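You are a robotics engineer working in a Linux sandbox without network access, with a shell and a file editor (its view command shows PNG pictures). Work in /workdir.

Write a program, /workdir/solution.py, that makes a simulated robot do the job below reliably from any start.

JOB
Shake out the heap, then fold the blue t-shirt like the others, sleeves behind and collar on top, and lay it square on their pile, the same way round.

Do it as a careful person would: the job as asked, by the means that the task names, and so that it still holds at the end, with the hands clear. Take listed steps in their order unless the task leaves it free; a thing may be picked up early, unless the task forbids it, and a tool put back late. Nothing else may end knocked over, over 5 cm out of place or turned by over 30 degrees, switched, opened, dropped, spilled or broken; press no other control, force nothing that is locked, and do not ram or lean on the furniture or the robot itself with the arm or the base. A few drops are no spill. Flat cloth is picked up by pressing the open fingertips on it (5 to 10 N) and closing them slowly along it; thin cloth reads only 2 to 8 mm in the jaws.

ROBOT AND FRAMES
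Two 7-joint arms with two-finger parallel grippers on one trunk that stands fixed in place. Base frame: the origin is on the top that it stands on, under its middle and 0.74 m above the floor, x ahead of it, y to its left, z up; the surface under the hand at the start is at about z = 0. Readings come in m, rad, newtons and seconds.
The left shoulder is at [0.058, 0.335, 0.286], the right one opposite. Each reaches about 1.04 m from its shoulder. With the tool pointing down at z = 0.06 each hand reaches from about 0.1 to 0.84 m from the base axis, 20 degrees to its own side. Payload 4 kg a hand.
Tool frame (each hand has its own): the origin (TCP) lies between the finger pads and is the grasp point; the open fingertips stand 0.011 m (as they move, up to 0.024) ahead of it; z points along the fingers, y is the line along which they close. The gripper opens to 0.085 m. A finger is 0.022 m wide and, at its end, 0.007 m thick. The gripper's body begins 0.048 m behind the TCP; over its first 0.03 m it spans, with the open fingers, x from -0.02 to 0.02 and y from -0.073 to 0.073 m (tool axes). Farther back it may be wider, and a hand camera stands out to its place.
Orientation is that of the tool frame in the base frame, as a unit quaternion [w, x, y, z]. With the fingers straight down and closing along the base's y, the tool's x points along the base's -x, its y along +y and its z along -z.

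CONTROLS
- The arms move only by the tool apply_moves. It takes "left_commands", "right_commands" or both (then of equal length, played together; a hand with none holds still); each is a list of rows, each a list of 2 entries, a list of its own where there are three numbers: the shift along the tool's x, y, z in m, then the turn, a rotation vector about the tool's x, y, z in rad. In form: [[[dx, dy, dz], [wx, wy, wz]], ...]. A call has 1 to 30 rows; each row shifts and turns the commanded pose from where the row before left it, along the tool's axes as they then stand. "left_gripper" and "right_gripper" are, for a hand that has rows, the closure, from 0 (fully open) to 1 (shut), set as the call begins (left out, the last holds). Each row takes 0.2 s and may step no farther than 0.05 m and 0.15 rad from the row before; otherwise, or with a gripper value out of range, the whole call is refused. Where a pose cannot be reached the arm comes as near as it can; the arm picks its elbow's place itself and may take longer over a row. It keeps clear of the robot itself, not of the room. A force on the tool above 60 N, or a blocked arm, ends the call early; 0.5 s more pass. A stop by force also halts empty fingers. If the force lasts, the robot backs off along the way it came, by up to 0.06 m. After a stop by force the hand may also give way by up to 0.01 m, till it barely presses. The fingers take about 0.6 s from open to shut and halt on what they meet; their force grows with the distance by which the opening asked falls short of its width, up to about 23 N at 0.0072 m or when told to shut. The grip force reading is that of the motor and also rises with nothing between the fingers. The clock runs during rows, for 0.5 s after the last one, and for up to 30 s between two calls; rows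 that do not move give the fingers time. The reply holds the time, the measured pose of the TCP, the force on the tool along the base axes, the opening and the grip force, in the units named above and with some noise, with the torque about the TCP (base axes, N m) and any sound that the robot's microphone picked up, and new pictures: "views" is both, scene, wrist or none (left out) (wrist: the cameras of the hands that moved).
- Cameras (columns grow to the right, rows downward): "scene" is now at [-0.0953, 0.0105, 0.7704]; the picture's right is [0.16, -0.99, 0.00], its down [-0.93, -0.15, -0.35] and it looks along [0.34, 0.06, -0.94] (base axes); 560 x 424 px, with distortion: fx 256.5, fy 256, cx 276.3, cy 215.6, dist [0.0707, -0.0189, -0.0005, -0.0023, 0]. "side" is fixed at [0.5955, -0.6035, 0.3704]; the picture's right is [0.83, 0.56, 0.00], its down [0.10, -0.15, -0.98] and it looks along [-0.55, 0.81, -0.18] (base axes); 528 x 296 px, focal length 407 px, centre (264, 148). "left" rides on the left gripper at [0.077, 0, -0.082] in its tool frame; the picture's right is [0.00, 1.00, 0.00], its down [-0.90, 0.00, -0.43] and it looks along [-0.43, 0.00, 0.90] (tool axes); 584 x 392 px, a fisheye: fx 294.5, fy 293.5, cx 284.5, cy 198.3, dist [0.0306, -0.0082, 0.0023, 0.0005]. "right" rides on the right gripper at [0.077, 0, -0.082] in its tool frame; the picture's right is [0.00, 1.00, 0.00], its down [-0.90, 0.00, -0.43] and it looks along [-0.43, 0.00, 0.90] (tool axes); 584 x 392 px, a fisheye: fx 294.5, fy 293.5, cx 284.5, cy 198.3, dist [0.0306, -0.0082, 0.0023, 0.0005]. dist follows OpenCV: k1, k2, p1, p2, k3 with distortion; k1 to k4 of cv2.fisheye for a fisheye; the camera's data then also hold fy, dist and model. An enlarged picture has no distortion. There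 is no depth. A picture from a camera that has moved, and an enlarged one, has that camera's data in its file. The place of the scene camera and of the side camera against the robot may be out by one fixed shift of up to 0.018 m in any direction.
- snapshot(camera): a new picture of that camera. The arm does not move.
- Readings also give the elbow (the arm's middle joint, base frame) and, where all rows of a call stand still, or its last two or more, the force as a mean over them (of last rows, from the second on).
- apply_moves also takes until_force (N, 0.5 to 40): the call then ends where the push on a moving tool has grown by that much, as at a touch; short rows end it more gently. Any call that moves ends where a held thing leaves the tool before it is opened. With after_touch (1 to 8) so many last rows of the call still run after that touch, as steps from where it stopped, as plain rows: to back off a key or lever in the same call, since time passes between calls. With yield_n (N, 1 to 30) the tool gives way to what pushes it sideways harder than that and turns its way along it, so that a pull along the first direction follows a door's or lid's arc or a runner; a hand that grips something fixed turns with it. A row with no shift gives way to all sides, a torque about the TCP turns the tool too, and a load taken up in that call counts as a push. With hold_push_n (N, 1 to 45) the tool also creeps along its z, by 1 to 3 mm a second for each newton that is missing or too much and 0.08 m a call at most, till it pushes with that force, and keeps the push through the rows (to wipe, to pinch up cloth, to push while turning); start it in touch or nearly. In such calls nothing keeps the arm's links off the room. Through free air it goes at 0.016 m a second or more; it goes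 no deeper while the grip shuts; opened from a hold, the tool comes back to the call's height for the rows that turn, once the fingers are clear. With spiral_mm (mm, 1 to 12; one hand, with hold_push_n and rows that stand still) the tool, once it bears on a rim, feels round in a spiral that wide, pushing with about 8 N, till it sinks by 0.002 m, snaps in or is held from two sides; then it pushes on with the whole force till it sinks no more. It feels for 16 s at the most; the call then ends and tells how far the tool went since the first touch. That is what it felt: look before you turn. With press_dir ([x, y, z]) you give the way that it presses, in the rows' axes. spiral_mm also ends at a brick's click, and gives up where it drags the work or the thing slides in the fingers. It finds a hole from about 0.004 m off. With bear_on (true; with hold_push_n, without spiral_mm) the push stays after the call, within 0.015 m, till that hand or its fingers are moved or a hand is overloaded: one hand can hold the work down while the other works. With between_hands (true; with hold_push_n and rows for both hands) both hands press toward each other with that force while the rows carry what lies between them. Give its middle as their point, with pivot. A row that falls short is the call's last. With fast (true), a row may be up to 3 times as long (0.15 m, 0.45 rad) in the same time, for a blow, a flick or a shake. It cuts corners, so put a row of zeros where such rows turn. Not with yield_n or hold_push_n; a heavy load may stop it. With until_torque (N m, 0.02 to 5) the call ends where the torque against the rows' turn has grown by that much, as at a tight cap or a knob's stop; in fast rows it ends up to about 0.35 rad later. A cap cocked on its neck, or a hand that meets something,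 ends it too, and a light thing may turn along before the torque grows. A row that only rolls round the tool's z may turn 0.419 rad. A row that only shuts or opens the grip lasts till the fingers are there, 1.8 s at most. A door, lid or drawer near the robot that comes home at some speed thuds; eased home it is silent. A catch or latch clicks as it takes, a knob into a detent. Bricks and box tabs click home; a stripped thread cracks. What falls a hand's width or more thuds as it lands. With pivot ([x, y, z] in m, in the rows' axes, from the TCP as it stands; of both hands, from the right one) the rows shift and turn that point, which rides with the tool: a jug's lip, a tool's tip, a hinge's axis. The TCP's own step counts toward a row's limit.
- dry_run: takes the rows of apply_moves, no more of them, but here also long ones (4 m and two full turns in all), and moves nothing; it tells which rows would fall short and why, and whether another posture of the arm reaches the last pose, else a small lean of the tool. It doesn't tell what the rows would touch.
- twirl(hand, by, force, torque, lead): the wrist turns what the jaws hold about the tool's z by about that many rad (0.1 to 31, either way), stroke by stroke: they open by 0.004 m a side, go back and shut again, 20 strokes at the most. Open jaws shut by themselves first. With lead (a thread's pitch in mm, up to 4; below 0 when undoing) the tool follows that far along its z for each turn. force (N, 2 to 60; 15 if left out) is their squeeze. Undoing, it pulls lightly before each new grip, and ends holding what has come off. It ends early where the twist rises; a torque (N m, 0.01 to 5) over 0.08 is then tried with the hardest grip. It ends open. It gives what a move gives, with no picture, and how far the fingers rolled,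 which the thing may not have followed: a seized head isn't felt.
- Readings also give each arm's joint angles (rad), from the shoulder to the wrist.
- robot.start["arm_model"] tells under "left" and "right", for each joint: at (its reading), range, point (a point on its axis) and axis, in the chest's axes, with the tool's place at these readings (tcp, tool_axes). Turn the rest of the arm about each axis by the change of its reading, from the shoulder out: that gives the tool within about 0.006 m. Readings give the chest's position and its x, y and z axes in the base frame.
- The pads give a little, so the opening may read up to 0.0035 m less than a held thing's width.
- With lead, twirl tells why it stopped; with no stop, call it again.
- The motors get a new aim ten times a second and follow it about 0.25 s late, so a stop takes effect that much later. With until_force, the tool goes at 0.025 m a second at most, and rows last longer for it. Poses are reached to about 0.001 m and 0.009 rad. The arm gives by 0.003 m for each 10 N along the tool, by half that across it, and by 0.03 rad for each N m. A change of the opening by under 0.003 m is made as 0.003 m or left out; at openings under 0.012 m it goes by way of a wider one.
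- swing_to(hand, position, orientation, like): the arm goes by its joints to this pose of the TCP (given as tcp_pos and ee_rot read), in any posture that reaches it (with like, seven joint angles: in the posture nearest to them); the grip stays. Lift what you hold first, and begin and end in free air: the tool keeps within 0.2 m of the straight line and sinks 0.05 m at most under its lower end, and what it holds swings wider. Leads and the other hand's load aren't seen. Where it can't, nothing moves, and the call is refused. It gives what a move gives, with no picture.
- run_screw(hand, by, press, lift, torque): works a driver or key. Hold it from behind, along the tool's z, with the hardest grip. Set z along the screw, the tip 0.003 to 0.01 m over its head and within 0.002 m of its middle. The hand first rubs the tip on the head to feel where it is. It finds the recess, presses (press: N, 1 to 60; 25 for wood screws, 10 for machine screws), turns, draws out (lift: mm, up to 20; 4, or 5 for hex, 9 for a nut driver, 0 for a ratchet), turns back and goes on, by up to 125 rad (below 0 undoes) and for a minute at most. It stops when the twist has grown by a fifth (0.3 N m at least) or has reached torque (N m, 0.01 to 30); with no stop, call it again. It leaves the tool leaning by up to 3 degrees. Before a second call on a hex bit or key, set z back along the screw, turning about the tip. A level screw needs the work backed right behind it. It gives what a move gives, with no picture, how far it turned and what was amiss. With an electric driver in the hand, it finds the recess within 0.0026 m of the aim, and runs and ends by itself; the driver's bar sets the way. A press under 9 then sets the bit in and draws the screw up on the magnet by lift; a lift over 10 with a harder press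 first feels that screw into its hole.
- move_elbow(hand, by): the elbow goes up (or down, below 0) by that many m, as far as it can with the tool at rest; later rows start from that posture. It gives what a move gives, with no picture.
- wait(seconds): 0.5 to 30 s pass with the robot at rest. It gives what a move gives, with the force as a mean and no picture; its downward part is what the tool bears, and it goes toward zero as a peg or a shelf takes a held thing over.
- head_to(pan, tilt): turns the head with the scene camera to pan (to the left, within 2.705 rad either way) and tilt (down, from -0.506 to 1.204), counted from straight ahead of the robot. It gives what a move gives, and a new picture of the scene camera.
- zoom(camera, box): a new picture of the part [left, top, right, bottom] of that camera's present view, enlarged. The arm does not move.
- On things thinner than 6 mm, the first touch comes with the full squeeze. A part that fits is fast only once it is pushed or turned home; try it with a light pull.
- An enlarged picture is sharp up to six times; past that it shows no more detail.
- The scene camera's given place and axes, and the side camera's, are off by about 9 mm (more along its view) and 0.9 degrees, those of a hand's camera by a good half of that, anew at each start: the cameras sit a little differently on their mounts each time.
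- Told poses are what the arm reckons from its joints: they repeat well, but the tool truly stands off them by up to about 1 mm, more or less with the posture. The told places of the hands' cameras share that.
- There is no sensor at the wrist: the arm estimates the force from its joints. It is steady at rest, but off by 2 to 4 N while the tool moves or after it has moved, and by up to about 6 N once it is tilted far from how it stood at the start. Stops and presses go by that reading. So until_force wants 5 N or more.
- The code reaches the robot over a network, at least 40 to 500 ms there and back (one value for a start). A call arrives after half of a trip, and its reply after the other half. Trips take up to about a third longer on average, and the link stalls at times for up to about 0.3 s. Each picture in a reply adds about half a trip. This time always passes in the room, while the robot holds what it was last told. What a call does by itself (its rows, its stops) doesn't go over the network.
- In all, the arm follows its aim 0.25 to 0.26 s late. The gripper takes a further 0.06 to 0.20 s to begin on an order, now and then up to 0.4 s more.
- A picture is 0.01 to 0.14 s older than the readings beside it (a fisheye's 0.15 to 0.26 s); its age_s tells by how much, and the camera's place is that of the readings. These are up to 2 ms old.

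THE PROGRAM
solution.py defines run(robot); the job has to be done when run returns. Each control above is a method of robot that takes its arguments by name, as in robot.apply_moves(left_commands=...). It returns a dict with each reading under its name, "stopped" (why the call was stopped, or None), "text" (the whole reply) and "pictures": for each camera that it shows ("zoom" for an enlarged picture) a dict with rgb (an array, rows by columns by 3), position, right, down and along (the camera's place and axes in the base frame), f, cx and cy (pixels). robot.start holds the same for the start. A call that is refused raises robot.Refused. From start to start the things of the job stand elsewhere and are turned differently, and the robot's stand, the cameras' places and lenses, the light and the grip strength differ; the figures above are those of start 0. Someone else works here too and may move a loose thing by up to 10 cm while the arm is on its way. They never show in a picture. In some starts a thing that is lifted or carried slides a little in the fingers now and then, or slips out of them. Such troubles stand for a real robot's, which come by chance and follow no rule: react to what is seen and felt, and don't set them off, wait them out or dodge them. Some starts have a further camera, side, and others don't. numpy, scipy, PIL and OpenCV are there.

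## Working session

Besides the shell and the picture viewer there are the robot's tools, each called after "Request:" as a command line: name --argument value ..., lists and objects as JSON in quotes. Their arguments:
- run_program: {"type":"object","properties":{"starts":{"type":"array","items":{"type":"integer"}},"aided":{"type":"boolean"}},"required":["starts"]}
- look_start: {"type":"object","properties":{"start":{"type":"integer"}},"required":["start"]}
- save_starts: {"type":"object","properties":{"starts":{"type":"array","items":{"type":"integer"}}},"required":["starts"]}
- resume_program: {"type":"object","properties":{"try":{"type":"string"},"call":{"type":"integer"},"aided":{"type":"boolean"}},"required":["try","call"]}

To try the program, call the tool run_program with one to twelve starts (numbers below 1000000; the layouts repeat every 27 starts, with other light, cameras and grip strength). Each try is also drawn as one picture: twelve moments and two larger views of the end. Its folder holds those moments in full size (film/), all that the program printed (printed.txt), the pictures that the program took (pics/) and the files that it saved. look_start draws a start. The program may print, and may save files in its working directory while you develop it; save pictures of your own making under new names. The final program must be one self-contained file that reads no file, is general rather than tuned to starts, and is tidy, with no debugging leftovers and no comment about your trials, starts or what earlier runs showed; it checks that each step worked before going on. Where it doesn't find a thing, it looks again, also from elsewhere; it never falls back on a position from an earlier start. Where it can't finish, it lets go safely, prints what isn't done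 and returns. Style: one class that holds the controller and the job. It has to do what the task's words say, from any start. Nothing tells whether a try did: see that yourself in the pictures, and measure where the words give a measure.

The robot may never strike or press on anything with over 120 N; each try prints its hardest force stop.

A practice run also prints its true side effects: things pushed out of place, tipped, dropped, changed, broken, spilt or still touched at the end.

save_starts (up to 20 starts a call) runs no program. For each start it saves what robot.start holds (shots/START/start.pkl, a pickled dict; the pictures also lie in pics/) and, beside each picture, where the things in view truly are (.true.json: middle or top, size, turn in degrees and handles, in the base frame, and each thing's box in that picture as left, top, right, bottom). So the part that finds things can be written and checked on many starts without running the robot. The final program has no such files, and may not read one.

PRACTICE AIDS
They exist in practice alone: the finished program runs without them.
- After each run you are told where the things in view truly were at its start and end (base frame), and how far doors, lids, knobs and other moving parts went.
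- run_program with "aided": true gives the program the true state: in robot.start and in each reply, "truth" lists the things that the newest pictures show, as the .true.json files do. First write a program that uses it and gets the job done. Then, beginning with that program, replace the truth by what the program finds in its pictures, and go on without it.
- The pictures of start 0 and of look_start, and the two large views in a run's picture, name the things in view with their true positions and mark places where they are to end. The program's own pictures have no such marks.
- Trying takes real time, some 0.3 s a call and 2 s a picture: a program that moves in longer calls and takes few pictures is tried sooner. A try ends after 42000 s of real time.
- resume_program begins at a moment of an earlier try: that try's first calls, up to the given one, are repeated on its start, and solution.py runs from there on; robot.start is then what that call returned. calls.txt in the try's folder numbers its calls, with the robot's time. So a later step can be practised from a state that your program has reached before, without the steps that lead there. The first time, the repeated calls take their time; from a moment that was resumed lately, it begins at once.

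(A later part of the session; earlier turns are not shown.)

View /tmp/a.png

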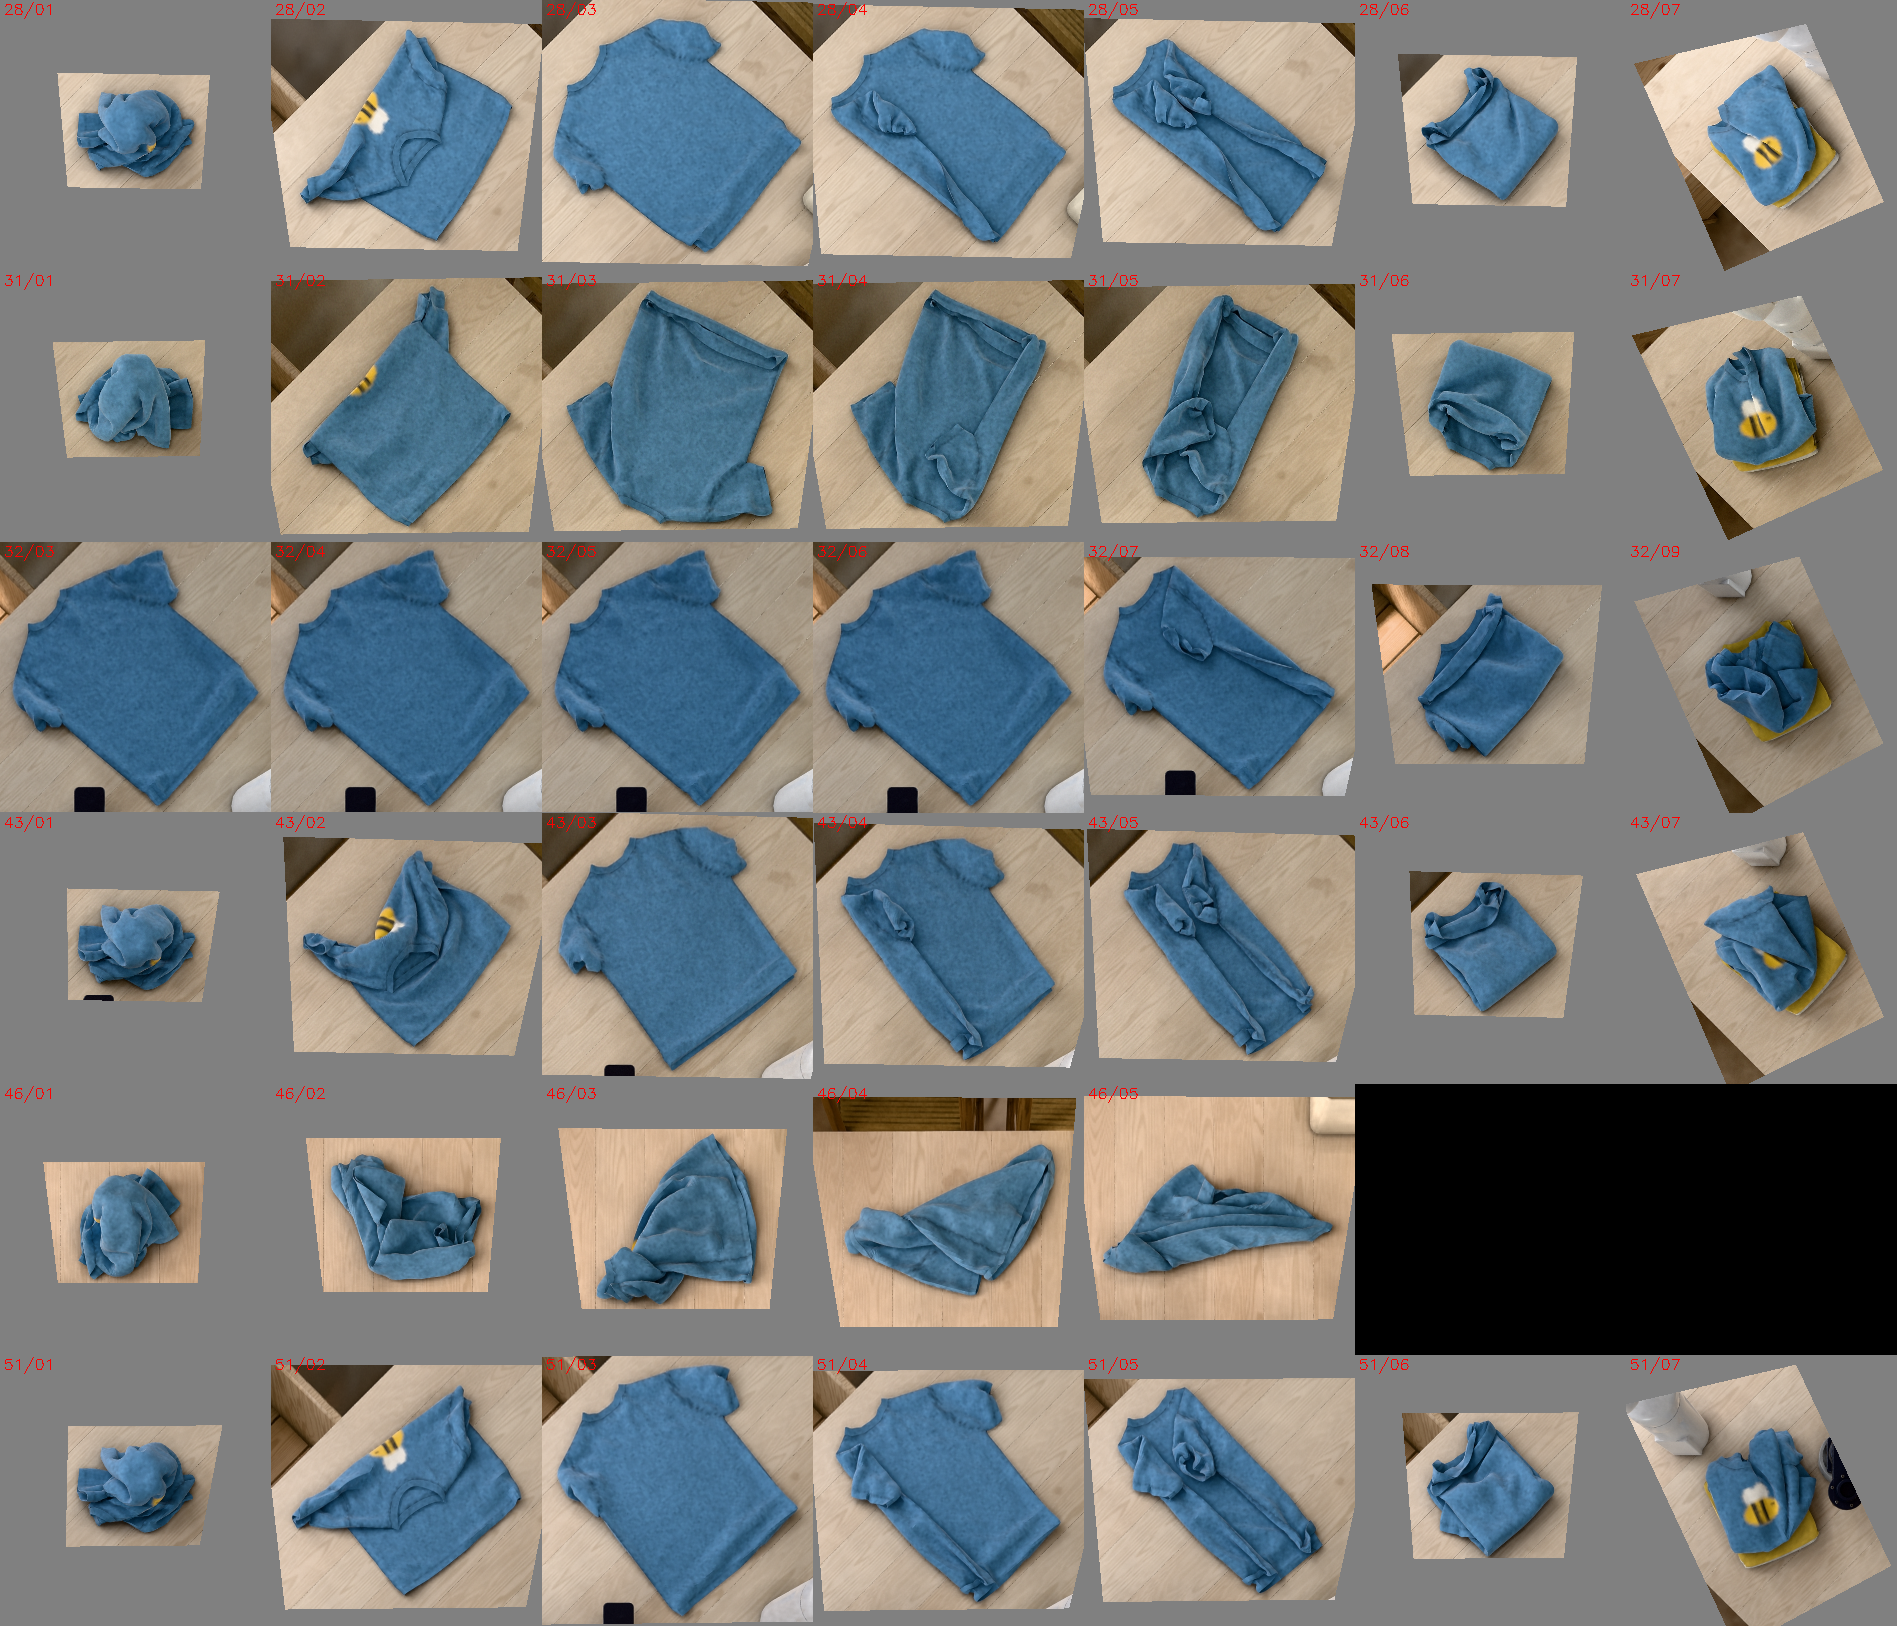

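```bash
cd /workdir/dev && wc -l src/* dbg.py x2.py mock2.py && cat src/a_head.py src/b_motion.py
```

```text
  123 src/a_head.py
  219 src/b_motion.py
  277 src/c_see.py
   69 src/d_room.py
  221 src/e_cloth.py
   97 src/f_job.py
   77 dbg.py
   57 x2.py
   64 mock2.py
 1204 total
"""Shakes out a heaped blue t-shirt, folds it like those on the pile and lays it on top of them."""
import itertools
from types import SimpleNamespace

import cv2
import numpy as np
from scipy.ndimage import map_coordinates
from scipy.optimize import least_squares, minimize
from scipy.spatial.transform import Rotation

HANDS = ("left", "right")
SIDE = {"left": 1, "right": -1}

# The robot: link lengths, and balls (x, y, z, radius) that stand for its shape.
UPPER_ARM, FOREARM, WRIST_TO_TCP, TCP_TO_TIP, FULL_GAP = 0.4208, 0.3143, 0.3095, 0.024, 0.085
HAND_BALLS = np.array([
    [0, 0.015, 0.008, 0.014], [0, -0.015, 0.008, 0.014], [0, 0.024, -0.03, 0.018], [0, -0.024, -0.03, 0.018],
    [0, 0.036, -0.068, 0.026], [0, -0.036, -0.068, 0.026], [0, 0, -0.115, 0.042], [0.077, 0, -0.092, 0.03],
    [0.055, 0, -0.16, 0.04], [0, 0, -0.18, 0.046], [0, 0, -0.245, 0.046], [0, 0, -0.31, 0.055]])
MAST_BALLS = np.array(
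    [[0, 0, 0.02, 0.05], [0, 0, 0.07, 0.045], [0.055, 0, 0.095, 0.035], [-0.055, 0, 0.095, 0.035], [-0.09, 0, 0.8, 0.09]]
    + [[-0.17 * (z - 0.1), 0, z, 0.04] for z in np.arange(0.15, 0.73, 0.07)])
PARK = {hand: np.array([0.17, 0.58 * SIDE[hand]]) for hand in HANDS}
PARK_HEIGHT, HANG_HEIGHT = 0.28, 0.47
FRONT_VIEW = dict(pan=0.0, tilt=1.05)

# How far (rad) a waypoint lets the tool stray: in yaw, in lean, and from level fingertips.
FREE, LOOSE, CARRY, PLACE, PINCH, FIXED = (
    (1.0, 0.6, 9), (0.7, 0.45, 9), (0.3, 0.45, 9), (0.12, 0.25, 9), (0.12, 0.35, 0.01), (0.004, 0.004, 9))

# The things. A t-shirt's outline is given as (along, across), from the middle of its hem.
BASIN_HALF, BASIN_HEIGHT = np.array([0.1475, 0.1125]), 0.085
PILE_HEIGHT, COLLAR_RISE = 0.04, 0.012
HALF_OUTLINE = np.array([[0, 0.152], [0.23, 0.155], [0.30, 0.23], [0.38, 0.15], [0.42, 0.062]])
OUTLINE = np.vstack([HALF_OUTLINE, HALF_OUTLINE[::-1] * [1, -1]])
SHIRT_LENGTH, HEM_WIDTH = OUTLINE[:, 0].max(), 2 * OUTLINE[0, 1]
SHIRT_AREA = cv2.contourArea(OUTLINE.astype(np.float32))
CELL = 0.003


class Unfinished(Exception):
    """The job cannot be carried on."""


class Setback(Exception):
    """A step went wrong, so the shirt has to be looked at afresh."""


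def unit(angle):
    return np.stack([np.cos(angle), np.sin(angle)], -1)


def bearing(vector):
    return np.arctan2(vector[..., 1], vector[..., 0])


def length(vector):
    return np.linalg.norm(vector, axis=-1)


def wrap(angle):
    return (angle + np.pi) % (2 * np.pi) - np.pi


def turned(points, angle):
    """Plane points turned about the origin."""
    x, y = np.moveaxis(np.asarray(points, float), -1, 0)
    return np.stack([x * np.cos(angle) - y * np.sin(angle), x * np.sin(angle) + y * np.cos(angle)], -1)


def lifted(places, height):
    return np.concatenate([places, np.full_like(places[..., :1], height)], -1)


def box(centre, angle, half, height=0.0):
    return SimpleNamespace(centre=np.array(centre, float), angle=angle, half=np.array(half, float), height=height)


def local(frame, points):
    return turned(points - frame.centre, -frame.angle)


def placed(frame, points):
    return frame.centre + turned(points, frame.angle)


def box_distance(shape, points):
    """Distance of plane points from a rectangle, negative inside it."""
    over = np.abs(local(shape, points)) - shape.half
    return length(np.maximum(over, 0)) + np.minimum(over.max(-1), 0)


def box_corners(shape):
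    return placed(shape, shape.half * [[1, 1], [-1, 1], [-1, -1], [1, -1]])


def along_edges(polygon, count):
    """So many evenly spaced points round a polygon."""
    ring = np.vstack([polygon, polygon[:1]])
    run = np.r_[0, np.cumsum(length(np.diff(ring, axis=0)))]
    at = np.linspace(0, run[-1], count, endpoint=False)
    return np.stack([np.interp(at, run, ring[:, 0]), np.interp(at, run, ring[:, 1])], -1)


def waypoint(place, height, yaw, freedom, lean=(0, 0)):
    """A place for the fingertips. The jaws close across the yaw; the wrist would like to lean that way."""
    return np.r_[place, height, yaw, lean, freedom]


class ShirtFolder:
    def __init__(self, robot):
        self.robot, self.state = robot, robot.start
        self.shoulder, self.spin = {}, {}
        for hand in HANDS:
            model = robot.start["arm_model"][hand]
            points = np.array(model["point"]) + robot.start["chest position"]
            self.shoulder[hand] = np.r_[points[0, :2], points[1, 2]]
            self.spin[hand] = np.sign(model["axis"][0][2])
        columns = [[*self.shoulder[hand][:2], z, 0.05 + 0.04 * z] for hand in HANDS for z in np.linspace(0.04, 0.29, 5)]
        self.body = np.vstack([MAST_BALLS, columns])
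        self.mount = {camera: np.zeros(9) for camera in ("scene",) + HANDS}
        self.view = self.table = self.basin = self.basin_way = self.pile = None
        self.heaped = True

    # ---- Planning: the fingertips' way is given, the tool's yaw and lean along it are chosen ----

    def posture(self, hand, route, tilt):
        """The arm, elbow up, at each waypoint; tilt holds the extra yaw and the lean there."""
        yaw, lean = route[:, 3] + tilt[..., 0], tilt[..., 1:]
        ahead, sideways = np.moveaxis(turned(lean, -yaw), -1, 0)
        up = np.stack([np.sin(ahead) * np.cos(sideways), np.sin(sideways), np.cos(ahead) * np.cos(sideways)], -1)
        jaws = np.stack([-np.sin(ahead) * np.sin(sideways), np.cos(sideways), -np.cos(ahead) * np.sin(sideways)], -1)
        up[..., :2], jaws[..., :2] = turned(up[..., :2], yaw), turned(jaws[..., :2], yaw)
        axes = np.stack([np.cross(up, jaws), jaws, -up], -1)
        tcp = route[:, :3] + TCP_TO_TIP * up
        shoulder, wrist = self.shoulder[hand], tcp + WRIST_TO_TCP * up
        arm = wrist - shoulder
        usual = np.unwrap(bearing(route[:, :2] - shoulder[:2]))
        azimuth = usual + wrap(bearing(arm) - usual)
        radius, span = length(arm[..., :2]), length(arm)
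        chord = np.clip(span, 0.15, UPPER_ARM + FOREARM - 0.002)
        pitch = np.arctan2(radius, arm[..., 2]) - np.arccos(
            (UPPER_ARM ** 2 + chord ** 2 - FOREARM ** 2) / (2 * UPPER_ARM * chord))
        bend = np.arccos((chord ** 2 - UPPER_ARM ** 2 - FOREARM ** 2) / (2 * UPPER_ARM * FOREARM))
        out = np.stack([np.cos(azimuth), np.sin(azimuth), 0 * azimuth], -1)
        elbow = shoulder + UPPER_ARM * (np.sin(pitch)[..., None] * out + np.cos(pitch)[..., None] * [0, 0, 1])
        flex = np.pi + np.arctan2((up * out).sum(-1), up[..., 2]) - pitch - bend
        hinge = np.cross(up, wrist - elbow) / FOREARM + 0.3 * np.cross([0, 0, 1], out)
        roll = np.arctan2((np.cross(jaws, hinge) * up).sum(-1), -(hinge * jaws).sum(-1))
        roll = yaw - azimuth - np.pi + wrap(roll - yaw + azimuth + np.pi)
        balls = np.concatenate(
            [tcp[..., None, :] + np.einsum("...ij,kj->...ki", axes, HAND_BALLS[:, :3]),
             wrist[..., None, :] + np.linspace(0.25, 1, 4)[:, None] * (elbow - wrist)[..., None, :],
             elbow[..., None, :] + np.linspace(0.2, 0.8, 4)[:, None] * (shoulder - elbow)[..., None, :]], -2)
        spin = self.spin[hand]
        joints = np.stack([spin * azimuth, pitch, 0 * pitch, bend, 0 * pitch, flex, spin * roll], -1)
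        return SimpleNamespace(tcp=tcp, axes=axes, joints=joints, balls=balls, radius=radius, span=span, sideways=sideways)

    def strain(self, routes, tilt, things):
        """What speaks against a choice of tilts, as residuals for each waypoint."""
        radii = np.r_[HAND_BALLS[:, 3], np.full(8, 0.055)]

        def overlap(balls, sizes, others, other_sizes):
            gaps = length(balls[..., :, None, :] - others[..., None, :, :]) - other_sizes
            return np.maximum(0.014 + sizes - gaps.min(-1), 0) / 0.004

        terms, arms = [], []
        for index, hand in enumerate(HANDS):
            route, own = routes[hand], tilt[..., 3 * index:3 * index + 3]
            arm = self.posture(hand, route, own)
            azimuth, _, _, _, _, flex, roll = np.moveaxis(arm.joints, -1, 0)
            excess = np.stack([
                (arm.span - 0.705) / 0.004, (0.262 - arm.span) / 0.004, (0.15 - arm.radius) / 0.01,
                (np.abs(azimuth) - 2.97) / 0.02, (np.abs(roll) - 2.85) / 0.04, (np.abs(roll) - 2.0) / 1.5,
                (0.2 - flex) / 0.2, (flex - 1.9) / 0.03, (length(own[..., 1:]) - 0.8) / 0.05], -1)
            terms += [own[..., :1] / route[:, 6:7], (own[..., 1:] - route[:, 4:6]) / route[:, 7:8],
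                      arm.sideways[..., None] / route[:, 8:9], np.maximum(excess, 0),
                      overlap(arm.balls[..., :16, :], radii[:16], self.body[:, :3], self.body[:, 3]),
                      overlap(arm.balls[..., :10, :], radii[:10], arm.balls[..., 16:, :], radii[16:])]
            palm = arm.balls[..., 4:12, :]
            terms.append(np.maximum(0.008 + radii[4:12] - palm[..., 2], 0) / 0.004)
            for thing in things:
                gaps = np.maximum(box_distance(thing, palm[..., :2]), palm[..., 2] - thing.height)
                terms.append(np.maximum(0.008 + radii[4:12] - gaps, 0) / 0.004)
            arms.append(arm.balls)
        return np.concatenate(terms + [overlap(arms[0], radii, arms[1], radii)], -1)

    def plan(self, routes, things):
        """Chooses the tilts for the given hands' routes, the other hand parked, by damped Gauss-Newton steps."""
        hands = tuple(routes)
        keys = [0]
        for step in np.abs(np.diff(np.array(list(routes.values())), axis=1)).max(0):
            keys.append(keys[-1] + int(max(length(step[:3]) / 0.13, step[3] / 0.7)) + 1)
        count, dense = keys[-1] + 1, {}
        for hand in HANDS:
            route = np.array(routes.get(hand, [self.parked(hand)] * len(keys)))
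            dense[hand] = np.stack([np.interp(np.arange(count), keys, column) for column in route.T], -1)
        tilt = np.hstack([np.c_[np.zeros(count), dense[hand][:, 4:6]] for hand in HANDS])
        jerk = np.kron(np.diff(np.eye(count), axis=0), np.eye(6)) / 0.3
        nudges = np.vstack([np.zeros(6), 1e-4 * np.eye(6)])[:, None]

        def judge(candidate):
            terms = self.strain(dense, candidate + nudges, things)
            return (terms[0] ** 2).sum() + ((jerk @ candidate.ravel()) ** 2).sum(), terms

        (cost, terms), damping = judge(tilt), 30.0
        for _ in range(30):
            slopes = (terms[1:] - terms[0]) / 1e-4
            normal = jerk.T @ jerk + damping * np.eye(6 * count)
            normal.reshape(count, 6, count, 6)[np.arange(count), :, np.arange(count)] += np.einsum(
                "inm,jnm->nij", slopes, slopes)
            gradient = np.einsum("inm,nm->ni", slopes, terms[0]).ravel() + jerk.T @ jerk @ tilt.ravel()
            step = np.clip(np.linalg.solve(normal, -gradient), -0.25, 0.25).reshape(count, 6)
            new_cost, new_terms = judge(tilt + step)
            if new_cost >= cost:
                damping *= 6
                continue
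            settled = new_cost > 0.997 * cost
            tilt, cost, terms, damping = tilt + step, new_cost, new_terms, damping / 3
            if settled:
                break
        parts = {hand: tilt[:, 3 * index:3 * index + 3] for index, hand in enumerate(HANDS)}
        return SimpleNamespace(
            cost=cost, hands=hands, keys=keys, arms={hand: self.posture(hand, dense[hand], parts[hand]) for hand in hands},
            yaw={hand: (dense[hand][:, 3] + parts[hand][:, 0])[keys] for hand in hands})

    def azimuth(self, hand, place):
        return bearing(np.asarray(place)[..., :2] - self.shoulder[hand][:2])

    def parked(self, hand, near=None):
        """The waypoint off to the side, with the wrist rolled as it is at the waypoint near."""
        roll = 0 if near is None else np.clip(near[3] - self.azimuth(hand, near) - np.pi, -2.6, 2.6)
        return waypoint(PARK[hand], PARK_HEIGHT, self.azimuth(hand, PARK[hand]) + np.pi + roll, FREE)

    def here(self, hand):
        """The hand's present pose as a waypoint."""
        tcp, rotation = self.pose(hand)
        _, jaws, down = rotation.as_matrix().T
        yaw = bearing(np.cross(down, jaws))
        usual = self.azimuth(hand, tcp) + np.pi + self.spin[hand] * np.sum(self.state[hand + "_joint angles"][4::2])
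        local = turned(-down[:2], -yaw)
        lean = turned([np.arctan2(local[0], -down[2]), np.arcsin(local[1])], yaw)
        tip = tcp + TCP_TO_TIP * down
        return waypoint(tip[:2], tip[2], usual + wrap(yaw - usual), FIXED, lean)

    def plans(self, choices, things, back=True, flip=np.pi):
        """Plans from the parking places along each choice of routes, the yaws turned by any flips, the easiest first."""
        found = []
        for routes in choices:
            variants = []
            for hand, route in routes.items():
                route = np.array(route)
                roll = (route[:, 3] - np.unwrap(self.azimuth(hand, route)) - np.pi)[route[:, 6] < LOOSE[0]]
                turns = [turn for turn in flip * np.arange(-6, 7) if np.abs(roll + turn).max() < 3.5]
                flipped = [route + turn * np.eye(9)[3] for turn in turns or [-flip * np.round(roll.mean() / flip)]]
                variants.append([[self.parked(hand, r[0]), *r] + [self.parked(hand, r[-1])] * back for r in flipped])
            found += [self.plan(dict(zip(routes, variant)), things) for variant in itertools.product(*variants)]
        return sorted(found, key=lambda plan: plan.cost)

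    # ---- Moving ----

    def call(self, control, **arguments):
        reply = getattr(self.robot, control)(**arguments)
        if "left_tcp_pos" in reply:
            self.state = reply
        return reply

    def pose(self, hand):
        return np.array(self.state[hand + "_tcp_pos"]), Rotation.from_quat(np.roll(self.state[hand + "_ee_rot"], -1))

    def rows(self, poses, step):
        """Rows from where the hands stand through poses, a list of (TCP, rotation) for each hand."""
        rows = {hand: [] for hand in poses}
        last = {hand: self.pose(hand) for hand in poses}
        for goals in zip(*poses.values()):
            moves = {hand: (goal[0] - last[hand][0], (last[hand][1].inv() * goal[1]).as_rotvec())
                     for hand, goal in zip(poses, goals)}
            count = int(max(max(length(shift) / step, length(turn) / (3 * step)) for shift, turn in moves.values())) + 1
            for hand, goal in zip(poses, goals):
                shift, turn = moves[hand]
                frames = last[hand][1] * Rotation.from_rotvec(np.arange(count)[:, None] / count * turn)
                rows[hand] += [[row.tolist(), (turn / count).tolist()] for row in frames.inv().apply(shift / count)]
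                last[hand] = goal
        return rows

    def move(self, poses, step=0.049, gap=None, rest=0, **options):
        """Moves through poses after some rows of rest; gap sets the jaws as the move begins."""
        rows = self.rows(poses, step)
        rows = {hand: [[[0, 0, 0], [0, 0, 0]]] * rest + rows[hand] for hand in rows}
        if gap is not None:
            options.update({hand + "_gripper": max(1 - gap / FULL_GAP, 0) for hand in rows})
        for first in range(0, len(next(iter(rows.values()))), 30):
            reply = self.call("apply_moves", **{hand + "_commands": rows[hand][first:first + 30] for hand in rows}, **options)
            if reply["stopped"]:
                break
        return reply

    def shifted(self, shifts):
        """Poses for moves of the hands, by lists of shifts from where they stand."""
        return {hand: [(self.pose(hand)[0] + shift, self.pose(hand)[1]) for shift in shifts[hand]] for hand in shifts}

    @staticmethod
    def stretch_of(plan, first, last):
        """A plan's poses after its waypoint first, up to its waypoint last."""
        span = range(plan.keys[first] + 1, plan.keys[last] + 1)
        return {hand: [(arm.tcp[i], Rotation.from_matrix(arm.axes[i])) for i in span] for hand, arm in plan.arms.items()}

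    def travel(self, poses, **options):
        """Moves through poses to the last one, even if something slips from the jaws on the way."""
        for _ in range(3):
            reply = self.move(poses, **options)
            if not reply["stopped"]:
                return reply
            if "left the tool" not in reply["stopped"]:
                break
            gaps = sum(length([tcp for tcp, _ in poses[hand]] - self.pose(hand)[0]) for hand in poses)
            poses = {hand: poses[hand][min(gaps.argmin() + 1, len(gaps) - 1):] for hand in poses}
        raise Setback(reply["stopped"])

    def follow(self, plan, first, last, **options):
        return self.travel(self.stretch_of(plan, first, last), **options)

    def swing(self, hand, arm, index=0):
        """Takes an arm by its joints to one of its planned postures."""
        orientation = np.roll(Rotation.from_matrix(arm.axes[index]).as_quat(), 1)
        return self.call("swing_to", hand=hand, position=arm.tcp[index].tolist(), orientation=orientation.tolist(),
                         like=arm.joints[index].tolist())

    def set_out(self, plan, **options):
        """Takes the parked hands to a plan's first waypoint."""
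        for hand, arm in plan.arms.items():
            self.swing(hand, arm)
        return self.follow(plan, 0, 1, **options)

    def park(self):
        """Lets go, lifts the hands clear and takes them aside."""
        away = [hand for hand in HANDS if length(self.pose(hand)[0][:2] - PARK[hand]) > 0.03]
        for hand in away:
            rise = max(0.2 - self.pose(hand)[0][2], 0)
            self.move(self.shifted({hand: [(0, 0, rise)]}), gap=max(self.state[hand + "_finger_gap"], 0.03), rest=1)
        for hand in sorted(away, key=lambda hand: -SIDE[hand] * self.pose(hand)[0][1]):
            self.swing(hand, self.posture(hand, np.array([self.parked(hand, self.here(hand))]), np.zeros((1, 3))))
```

```bash
cd /workdir/dev && cat src/e_cloth.py
```

```text
    # ---- Handling cloth ----

    @staticmethod
    def approach(place, yaw, floor=0.0):
        """Three waypoints down to the cloth."""
        return [waypoint(place, 0.15, yaw, CARRY), waypoint(place, floor + 0.04, yaw, PINCH),
                waypoint(place, floor + 0.008, yaw, PINCH)]

    def set_down(self, place, yaw, ahead, floor=0.0):
        """Three waypoints that tip the held pleat over ahead, and draw the fingers out from under it."""
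        lean = self.LEAN * ahead
        return [waypoint(place, floor + 0.012, yaw, PLACE, lean),
                waypoint(place + self.WIPE * ahead, floor + 0.03, yaw, PLACE, lean),
                waypoint(place + self.WIPE * ahead, floor + 0.15, yaw, CARRY)]

    def holding(self, hands):
        return all(self.state[hand + "_finger_gap"] > 0.0012 for hand in hands)

    def pinch(self, plan, shirt, gap, sweep=(0, 0)):
        """Follows a plan down to the cloth, presses, and shuts the jaws while they sweep that far along it."""
        picture = self.set_out(plan, gap=gap, views="scene")["pictures"]["scene"]
        if self.has_moved(self.blue, shirt.overview, picture):
            raise Setback("the shirt has been moved")
        self.follow(plan, 1, 2)
        self.follow(plan, 2, 3, step=0.02)
        self.move({hand: [] for hand in plan.hands}, rest=3, hold_push_n=7)
        self.move(self.shifted({hand: [np.r_[sweep, 0]] for hand in plan.hands}), step=0.006, gap=0, hold_push_n=7)
        if not self.holding(plan.hands):
            self.move({hand: [] for hand in plan.hands}, rest=2, hold_push_n=7)
        if not self.holding(plan.hands):
            raise Setback("the cloth was not caught")

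    def let_go(self, plan):
        """Opens the jaws at the end of a plan's set_down, and goes on to the parking places."""
        last = len(plan.keys) - 1
        self.follow(plan, last - 3, last - 2, step=0.015, gap=0.02, rest=2)
        self.follow(plan, last - 2, last)

    # ---- Shaking out ----

    def far_ends(self, shirt, slant):
        """Grips at the two ends of the shirt's longest extent, or of one at that slant to it."""
        middle = shirt.points.mean(0)
        one, other = np.unravel_index(length(shirt.rim[:, None] - shirt.rim).argmax(), (len(shirt.rim),) * 2)
        frame = box(middle, bearing(shirt.rim[one] - shirt.rim[other]) + slant, (0, 0))
        for _ in range(2):
            along, across = local(frame, shirt.points).T
            ends = placed(frame, [[end - sense * self.HEAP_INSET, across[sense * (end - along) < 0.014].mean()]
                                  for sense, end in ((1, along.max()), (-1, along.min()))])
            frame.angle = bearing(ends[0] - ends[1])
        return ends

    def corner(self, shirt, frame, near, outward):
        """The shirt's outermost point that way round about a place, all in the frame's axes."""
        rim = local(frame, shirt.rim)
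        return rim[(rim @ outward - 10 * np.maximum(length(rim - near) - 0.05, 0)).argmax()]

    def hem_corners(self, shirt, frame):
        inset = np.array([0.017, -self.HEM_GAP / 2 - 0.003] if self.HEM_ALONG else [self.HEM_GAP / 2 + 0.003, -0.017])
        grips = [self.corner(shirt, frame, OUTLINE[0] * (1, side), (-1, side)) + inset * (1, side) for side in (1, -1)]
        return placed(frame, grips), frame.angle + np.pi / 2 * (not self.HEM_ALONG)

    def hang_up(self, shirt, grips, yaw, gap):
        """Lifts the shirt by two places, draws it taut and shakes it. With no yaw given, the cameras face away."""
        span = length(grips[0] - grips[1])
        choices = []
        for pair in (grips, grips[::-1]):
            line = bearing(pair[0] - pair[1])
            turn = wrap(np.pi / 2 - line)
            if abs(turn) < 1.9:
                yaws = {hand: line + np.pi * (hand == "left") if yaw is None else yaw for hand in HANDS}
                choices.append({hand: self.approach(grip, yaws[hand]) + [waypoint(grip, 0.12, yaws[hand], CARRY), waypoint(
                    self.middle + (0, SIDE[hand] * span / 2), HANG_HEIGHT, yaws[hand] + turn, LOOSE if yaw is None else CARRY,
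                    (0, 0.15 * SIDE[hand]))] for hand, grip in zip(HANDS, pair)})
        plan = self.plans(choices, [self.basin], back=False, flip=2 * np.pi if yaw is None else np.pi)[0]
        self.pinch(plan, shirt, gap)
        self.follow(plan, 3, 5)
        if self.holding(HANDS):
            self.move(self.shifted({hand: [(0, SIDE[hand] * (0.5 - span) / 2, 0)] for hand in HANDS}), step=0.01, until_force=6)
        strokes = np.array([(0, 0, 0), *self.SHAKE * 2, (0, 0, 0), (0, 0, 0), (0, 0, 0)])
        self.travel(self.shifted({hand: strokes - (0, SIDE[hand] * self.SLACK, 0) for hand in HANDS}), step=0.145, fast=True)

    def print_shows(self):
        """Whether the shirt, hanging by its hem, turns its front to the robot."""
        middle = np.mean([self.here(hand)[:3] for hand in HANDS], 0)
        across, down = np.meshgrid(np.arange(-0.08, 0.08, CELL), np.arange(0.17, 0.38, CELL))
        points = middle + np.stack([0 * down, across, -down], -1)
        colours, _ = self.sample(self.picture("scene"), points)
        return self.yellow(colours).sum() * CELL ** 2 > 3e-4

    def lay_out(self, spots, depth, freedom):
        """Trails the hanging shirt down on the best of the spots, so that the side facing the held edge's way is under."""
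        now = {hand: self.here(hand) for hand in HANDS}
        span, found = length(now["left"][:2] - now["right"][:2]), []
        for room, place, angle in spots[:4]:
            ahead, turn, routes = -unit(angle), wrap(2 * angle) / 2, {}
            for hand in HANDS:
                end, yaw = place + SIDE[hand] * span / 2 * unit(np.pi / 2 + turn), now[hand][3] + turn
                route = [now[hand], waypoint(end - (depth + self.DRAG) * ahead, depth + 0.04, yaw, freedom),
                         waypoint(end - (depth + self.DRAG - 0.03) * ahead, depth - 0.02, yaw, freedom),
                         waypoint(end - 0.045 * ahead, 0.035, yaw, CARRY, 0.8 * self.LEAN * ahead),
                         *self.set_down(end, yaw, ahead)]
                routes[hand] = route + [self.parked(hand, route[-1])]
            plan = self.plan(routes, [self.basin])
            found.append((plan.cost - 600 * min(room, 0.05), plan))
        plan = min(found, key=lambda entry: entry[0])[1]
        self.follow(plan, 0, 4)
        self.let_go(plan)

    def shake_by_ends(self, shirt, slant):
        self.hang_up(shirt, self.far_ends(shirt, slant), None, self.HEAP_GAP)
        self.lay_out(self.rough_spots, 0.31, LOOSE)

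    def shake_by_hem(self, shirt, frame):
        self.hang_up(shirt, *self.hem_corners(shirt, frame), self.HEM_GAP)
        outward = self.print_shows()
        self.lay_out([spot for spot in self.flat_spots if (np.cos(spot[2]) > 0) == outward], SHIRT_LENGTH - 0.02, CARRY)

    # ---- Folding ----

    def fold_plan(self, grips, heading, crease, gap, floor):
        """A plan that takes two grips over to the far side of the line through crease."""
        ahead, yaw, routes = unit(heading), heading + np.pi / 2, []
        for grip in grips:
            held = grip + self.SWEEP * gap * ahead
            radius = (crease - grip) @ ahead - gap / 2
            arc = [waypoint(held + along * radius * ahead, 0.01 + up * radius, yaw, CARRY, lean * self.LEAN * ahead)
                   for along, up, lean in ((0.35, 0.6, 0), (1, 0.85, 0.4), (1.6, 0.6, 0.8))]
            end = held + (2 * radius - self.BEND) * ahead
            routes.append(self.approach(grip, yaw) + arc + self.set_down(end, yaw, ahead, floor))
        choices = [dict(zip(HANDS, pair)) for pair in (routes, routes[::-1]) if pair[0][0][1] > pair[1][0][1] - 0.12]
        return self.plans(choices, [self.basin])[0]

    def fold(self, shirt, grips, heading, crease, gap, floor):
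        plan = self.fold_plan(grips, heading, crease, gap, floor)
        self.pinch(plan, shirt, gap, self.SWEEP * gap * unit(heading))
        self.follow(plan, 3, 7, step=0.03)
        self.let_go(plan)

    def fold_side(self, shirt, frame, side):
        gap = self.SIDE_GAP
        hem = self.corner(shirt, frame, OUTLINE[0] * (1, side), (-1, side)) + (0.017, -side * (gap / 2 + 0.003))
        sleeve = self.corner(shirt, frame, OUTLINE[2] * (1, side), (0, side)) - (0, side * (gap / 2 + 0.008))
        crease = placed(frame, (0, side * self.pile.half[1]))
        self.fold(shirt, placed(frame, [hem, sleeve]), frame.angle - side * np.pi / 2, crease, gap, 0.005)

    def fold_hem(self, shirt, frame):
        gap = self.END_GAP
        grips = [self.corner(shirt, frame, (0, side * self.pile.half[1]), (-1, side)) + (gap / 2 + 0.003, -side * 0.017)
                 for side in (1, -1)]
        crease = placed(frame, (local(frame, shirt.rim)[:, 0].max() - 2 * self.pile.half[0] + 0.006, 0))
        self.fold(shirt, placed(frame, grips), frame.angle, crease, gap, 0.012)

    def squared(self, shirt, angle):
        """The rectangle that the folded shirt fills, facing about that way, with the collar's rise included."""
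        near = box_distance(box(shirt.points.mean(0), 0, (0.3, 0.3)), shirt.places) < 0
        window = np.ix_(near.any(1), near.any(0))
        shape = self.best_rectangle(2.0 * shirt.mask[window] - 1, shirt.places[window], shirt.points.mean(0),
                                    angle + np.radians(np.arange(-14, 14.1, 1)))
        return box(placed(shape, (COLLAR_RISE / 2, 0)), shape.angle, shape.half + (COLLAR_RISE / 2, 0))

    # ---- Laying the folded shirt on the pile ----

    def round_the_shoulder(self, hand, start, goal, outside):
        """Places on the way from start to goal round an arm's own column, on its inner or its outer side."""
        column = self.shoulder[hand][:2]
        first, last = self.azimuth(hand, start), self.azimuth(hand, goal)
        last += 2 * np.pi * SIDE[hand] * (1 if outside else -1) * ((last * SIDE[hand] < 0) == outside)
        shares = np.linspace(0, 1, int(abs(last - first) / 0.6) + 3)[1:-1]
        angles = first + shares * (last - first)
        radii = length(start - column) + shares * (length(goal - column) - length(start - column))
        inward = np.maximum(-SIDE[hand] * np.sin(angles), 1e-3)
        radii = np.minimum(np.maximum(radii, 0.27 if outside else 0.18), 0.18 / inward + np.maximum(np.cos(angles) - 0.3, 0))
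        return column + radii[:, None] * unit(angles), shares

    def pile_routes(self, packet):
        """Routes that take the packet by the middle of its fold and trail it over the pile, collar side up."""
        ahead, size = -unit(self.pile.angle), 2 * packet.half[0]
        grip = placed(packet, (self.PACKET_INSET - packet.half[0], 0))
        yaw, hang = packet.angle + np.pi / 2, size + PILE_HEIGHT + 0.02
        end = self.pile.centre + (size / 2 - self.PACKET_TAKE) * ahead
        begin = end - (size + 0.005) * ahead
        trail = self.PACKET_LEAN * ahead
        choices = []
        hand = min(HANDS, key=lambda hand: length(self.pile.centre - self.shoulder[hand][:2]))
        for outside, turns in itertools.product((False, True), (-1, 0, 1)):
            places, shares = self.round_the_shoulder(hand, packet.centre, begin, outside)
            turn = wrap(self.pile.angle - packet.angle - np.pi) + 2 * np.pi * turns
            if abs(turn + self.azimuth(hand, grip) - np.unwrap(self.azimuth(hand, np.vstack([grip, places, begin, end])))[-1]) > 4.8:
                continue
            route = [*self.approach(grip, yaw, 0.006),
                     waypoint((grip + packet.centre) / 2, size / 2, yaw, CARRY), waypoint(packet.centre, hang + 0.02, yaw, CARRY),
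                     *(waypoint(place, hang + 0.03, yaw + share * turn, LOOSE) for place, share in zip(places, shares)),
                     waypoint(begin, hang, yaw + turn, PLACE, trail / 2),
                     waypoint(begin + 0.03 * ahead, hang - 0.05, yaw + turn, PLACE, trail / 2),
                     waypoint(end - 0.02 * ahead, PILE_HEIGHT + 0.035, yaw + turn, PLACE, trail),
                     waypoint(end, PILE_HEIGHT + 0.022, yaw + turn, PLACE, trail),
                     waypoint(end + 0.045 * ahead, PILE_HEIGHT + 0.035, yaw + turn, PLACE, trail),
                     waypoint(end + 0.045 * ahead, PILE_HEIGHT + 0.09, yaw + turn, CARRY, trail / 2),
                     waypoint(self.pile.centre, 0.2, yaw + turn, CARRY)]
            choices.append({hand: route})
        return choices

    def stack(self, shirt, packet):
        plan = self.plans(self.pile_routes(packet), [self.basin], back=False)[0]
        last = len(plan.keys) - 1
        self.pinch(plan, shirt, self.PACKET_GAP, self.PACKET_SWEEP * unit(packet.angle))
        self.follow(plan, 3, 5, step=0.03)
        self.follow(plan, 5, last - 6)
        self.turn_head(self.pile_view)
        self.follow(plan, last - 6, last - 3, step=0.025)
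        self.follow(plan, last - 3, last - 2, step=0.015, gap=self.PACKET_OPEN, rest=2)
        self.follow(plan, last - 2, last)
        self.travel({hand: poses[::-1] for hand, poses in self.stretch_of(plan, 4, last - 6).items()})
        self.park()

    HEAP_INSET, HEAP_GAP, HEM_GAP, HEM_ALONG, SIDE_GAP, END_GAP = 0.016, 0.04, 0.03, True, 0.03, 0.04
    LEAN, WIPE, SWEEP, BEND, DRAG, SLACK = 0.5, 0.03, 0.5, 0.006, 0.05, 0.006
    SHAKE = [(0.09, 0, -0.03), (0, 0, 0.015)]
    PACKET_INSET, PACKET_TAKE, PACKET_LEAN, PACKET_GAP, PACKET_SWEEP, PACKET_OPEN = 0.02, 0.02, 0.55, 0.05, 0.0, 0.03
```

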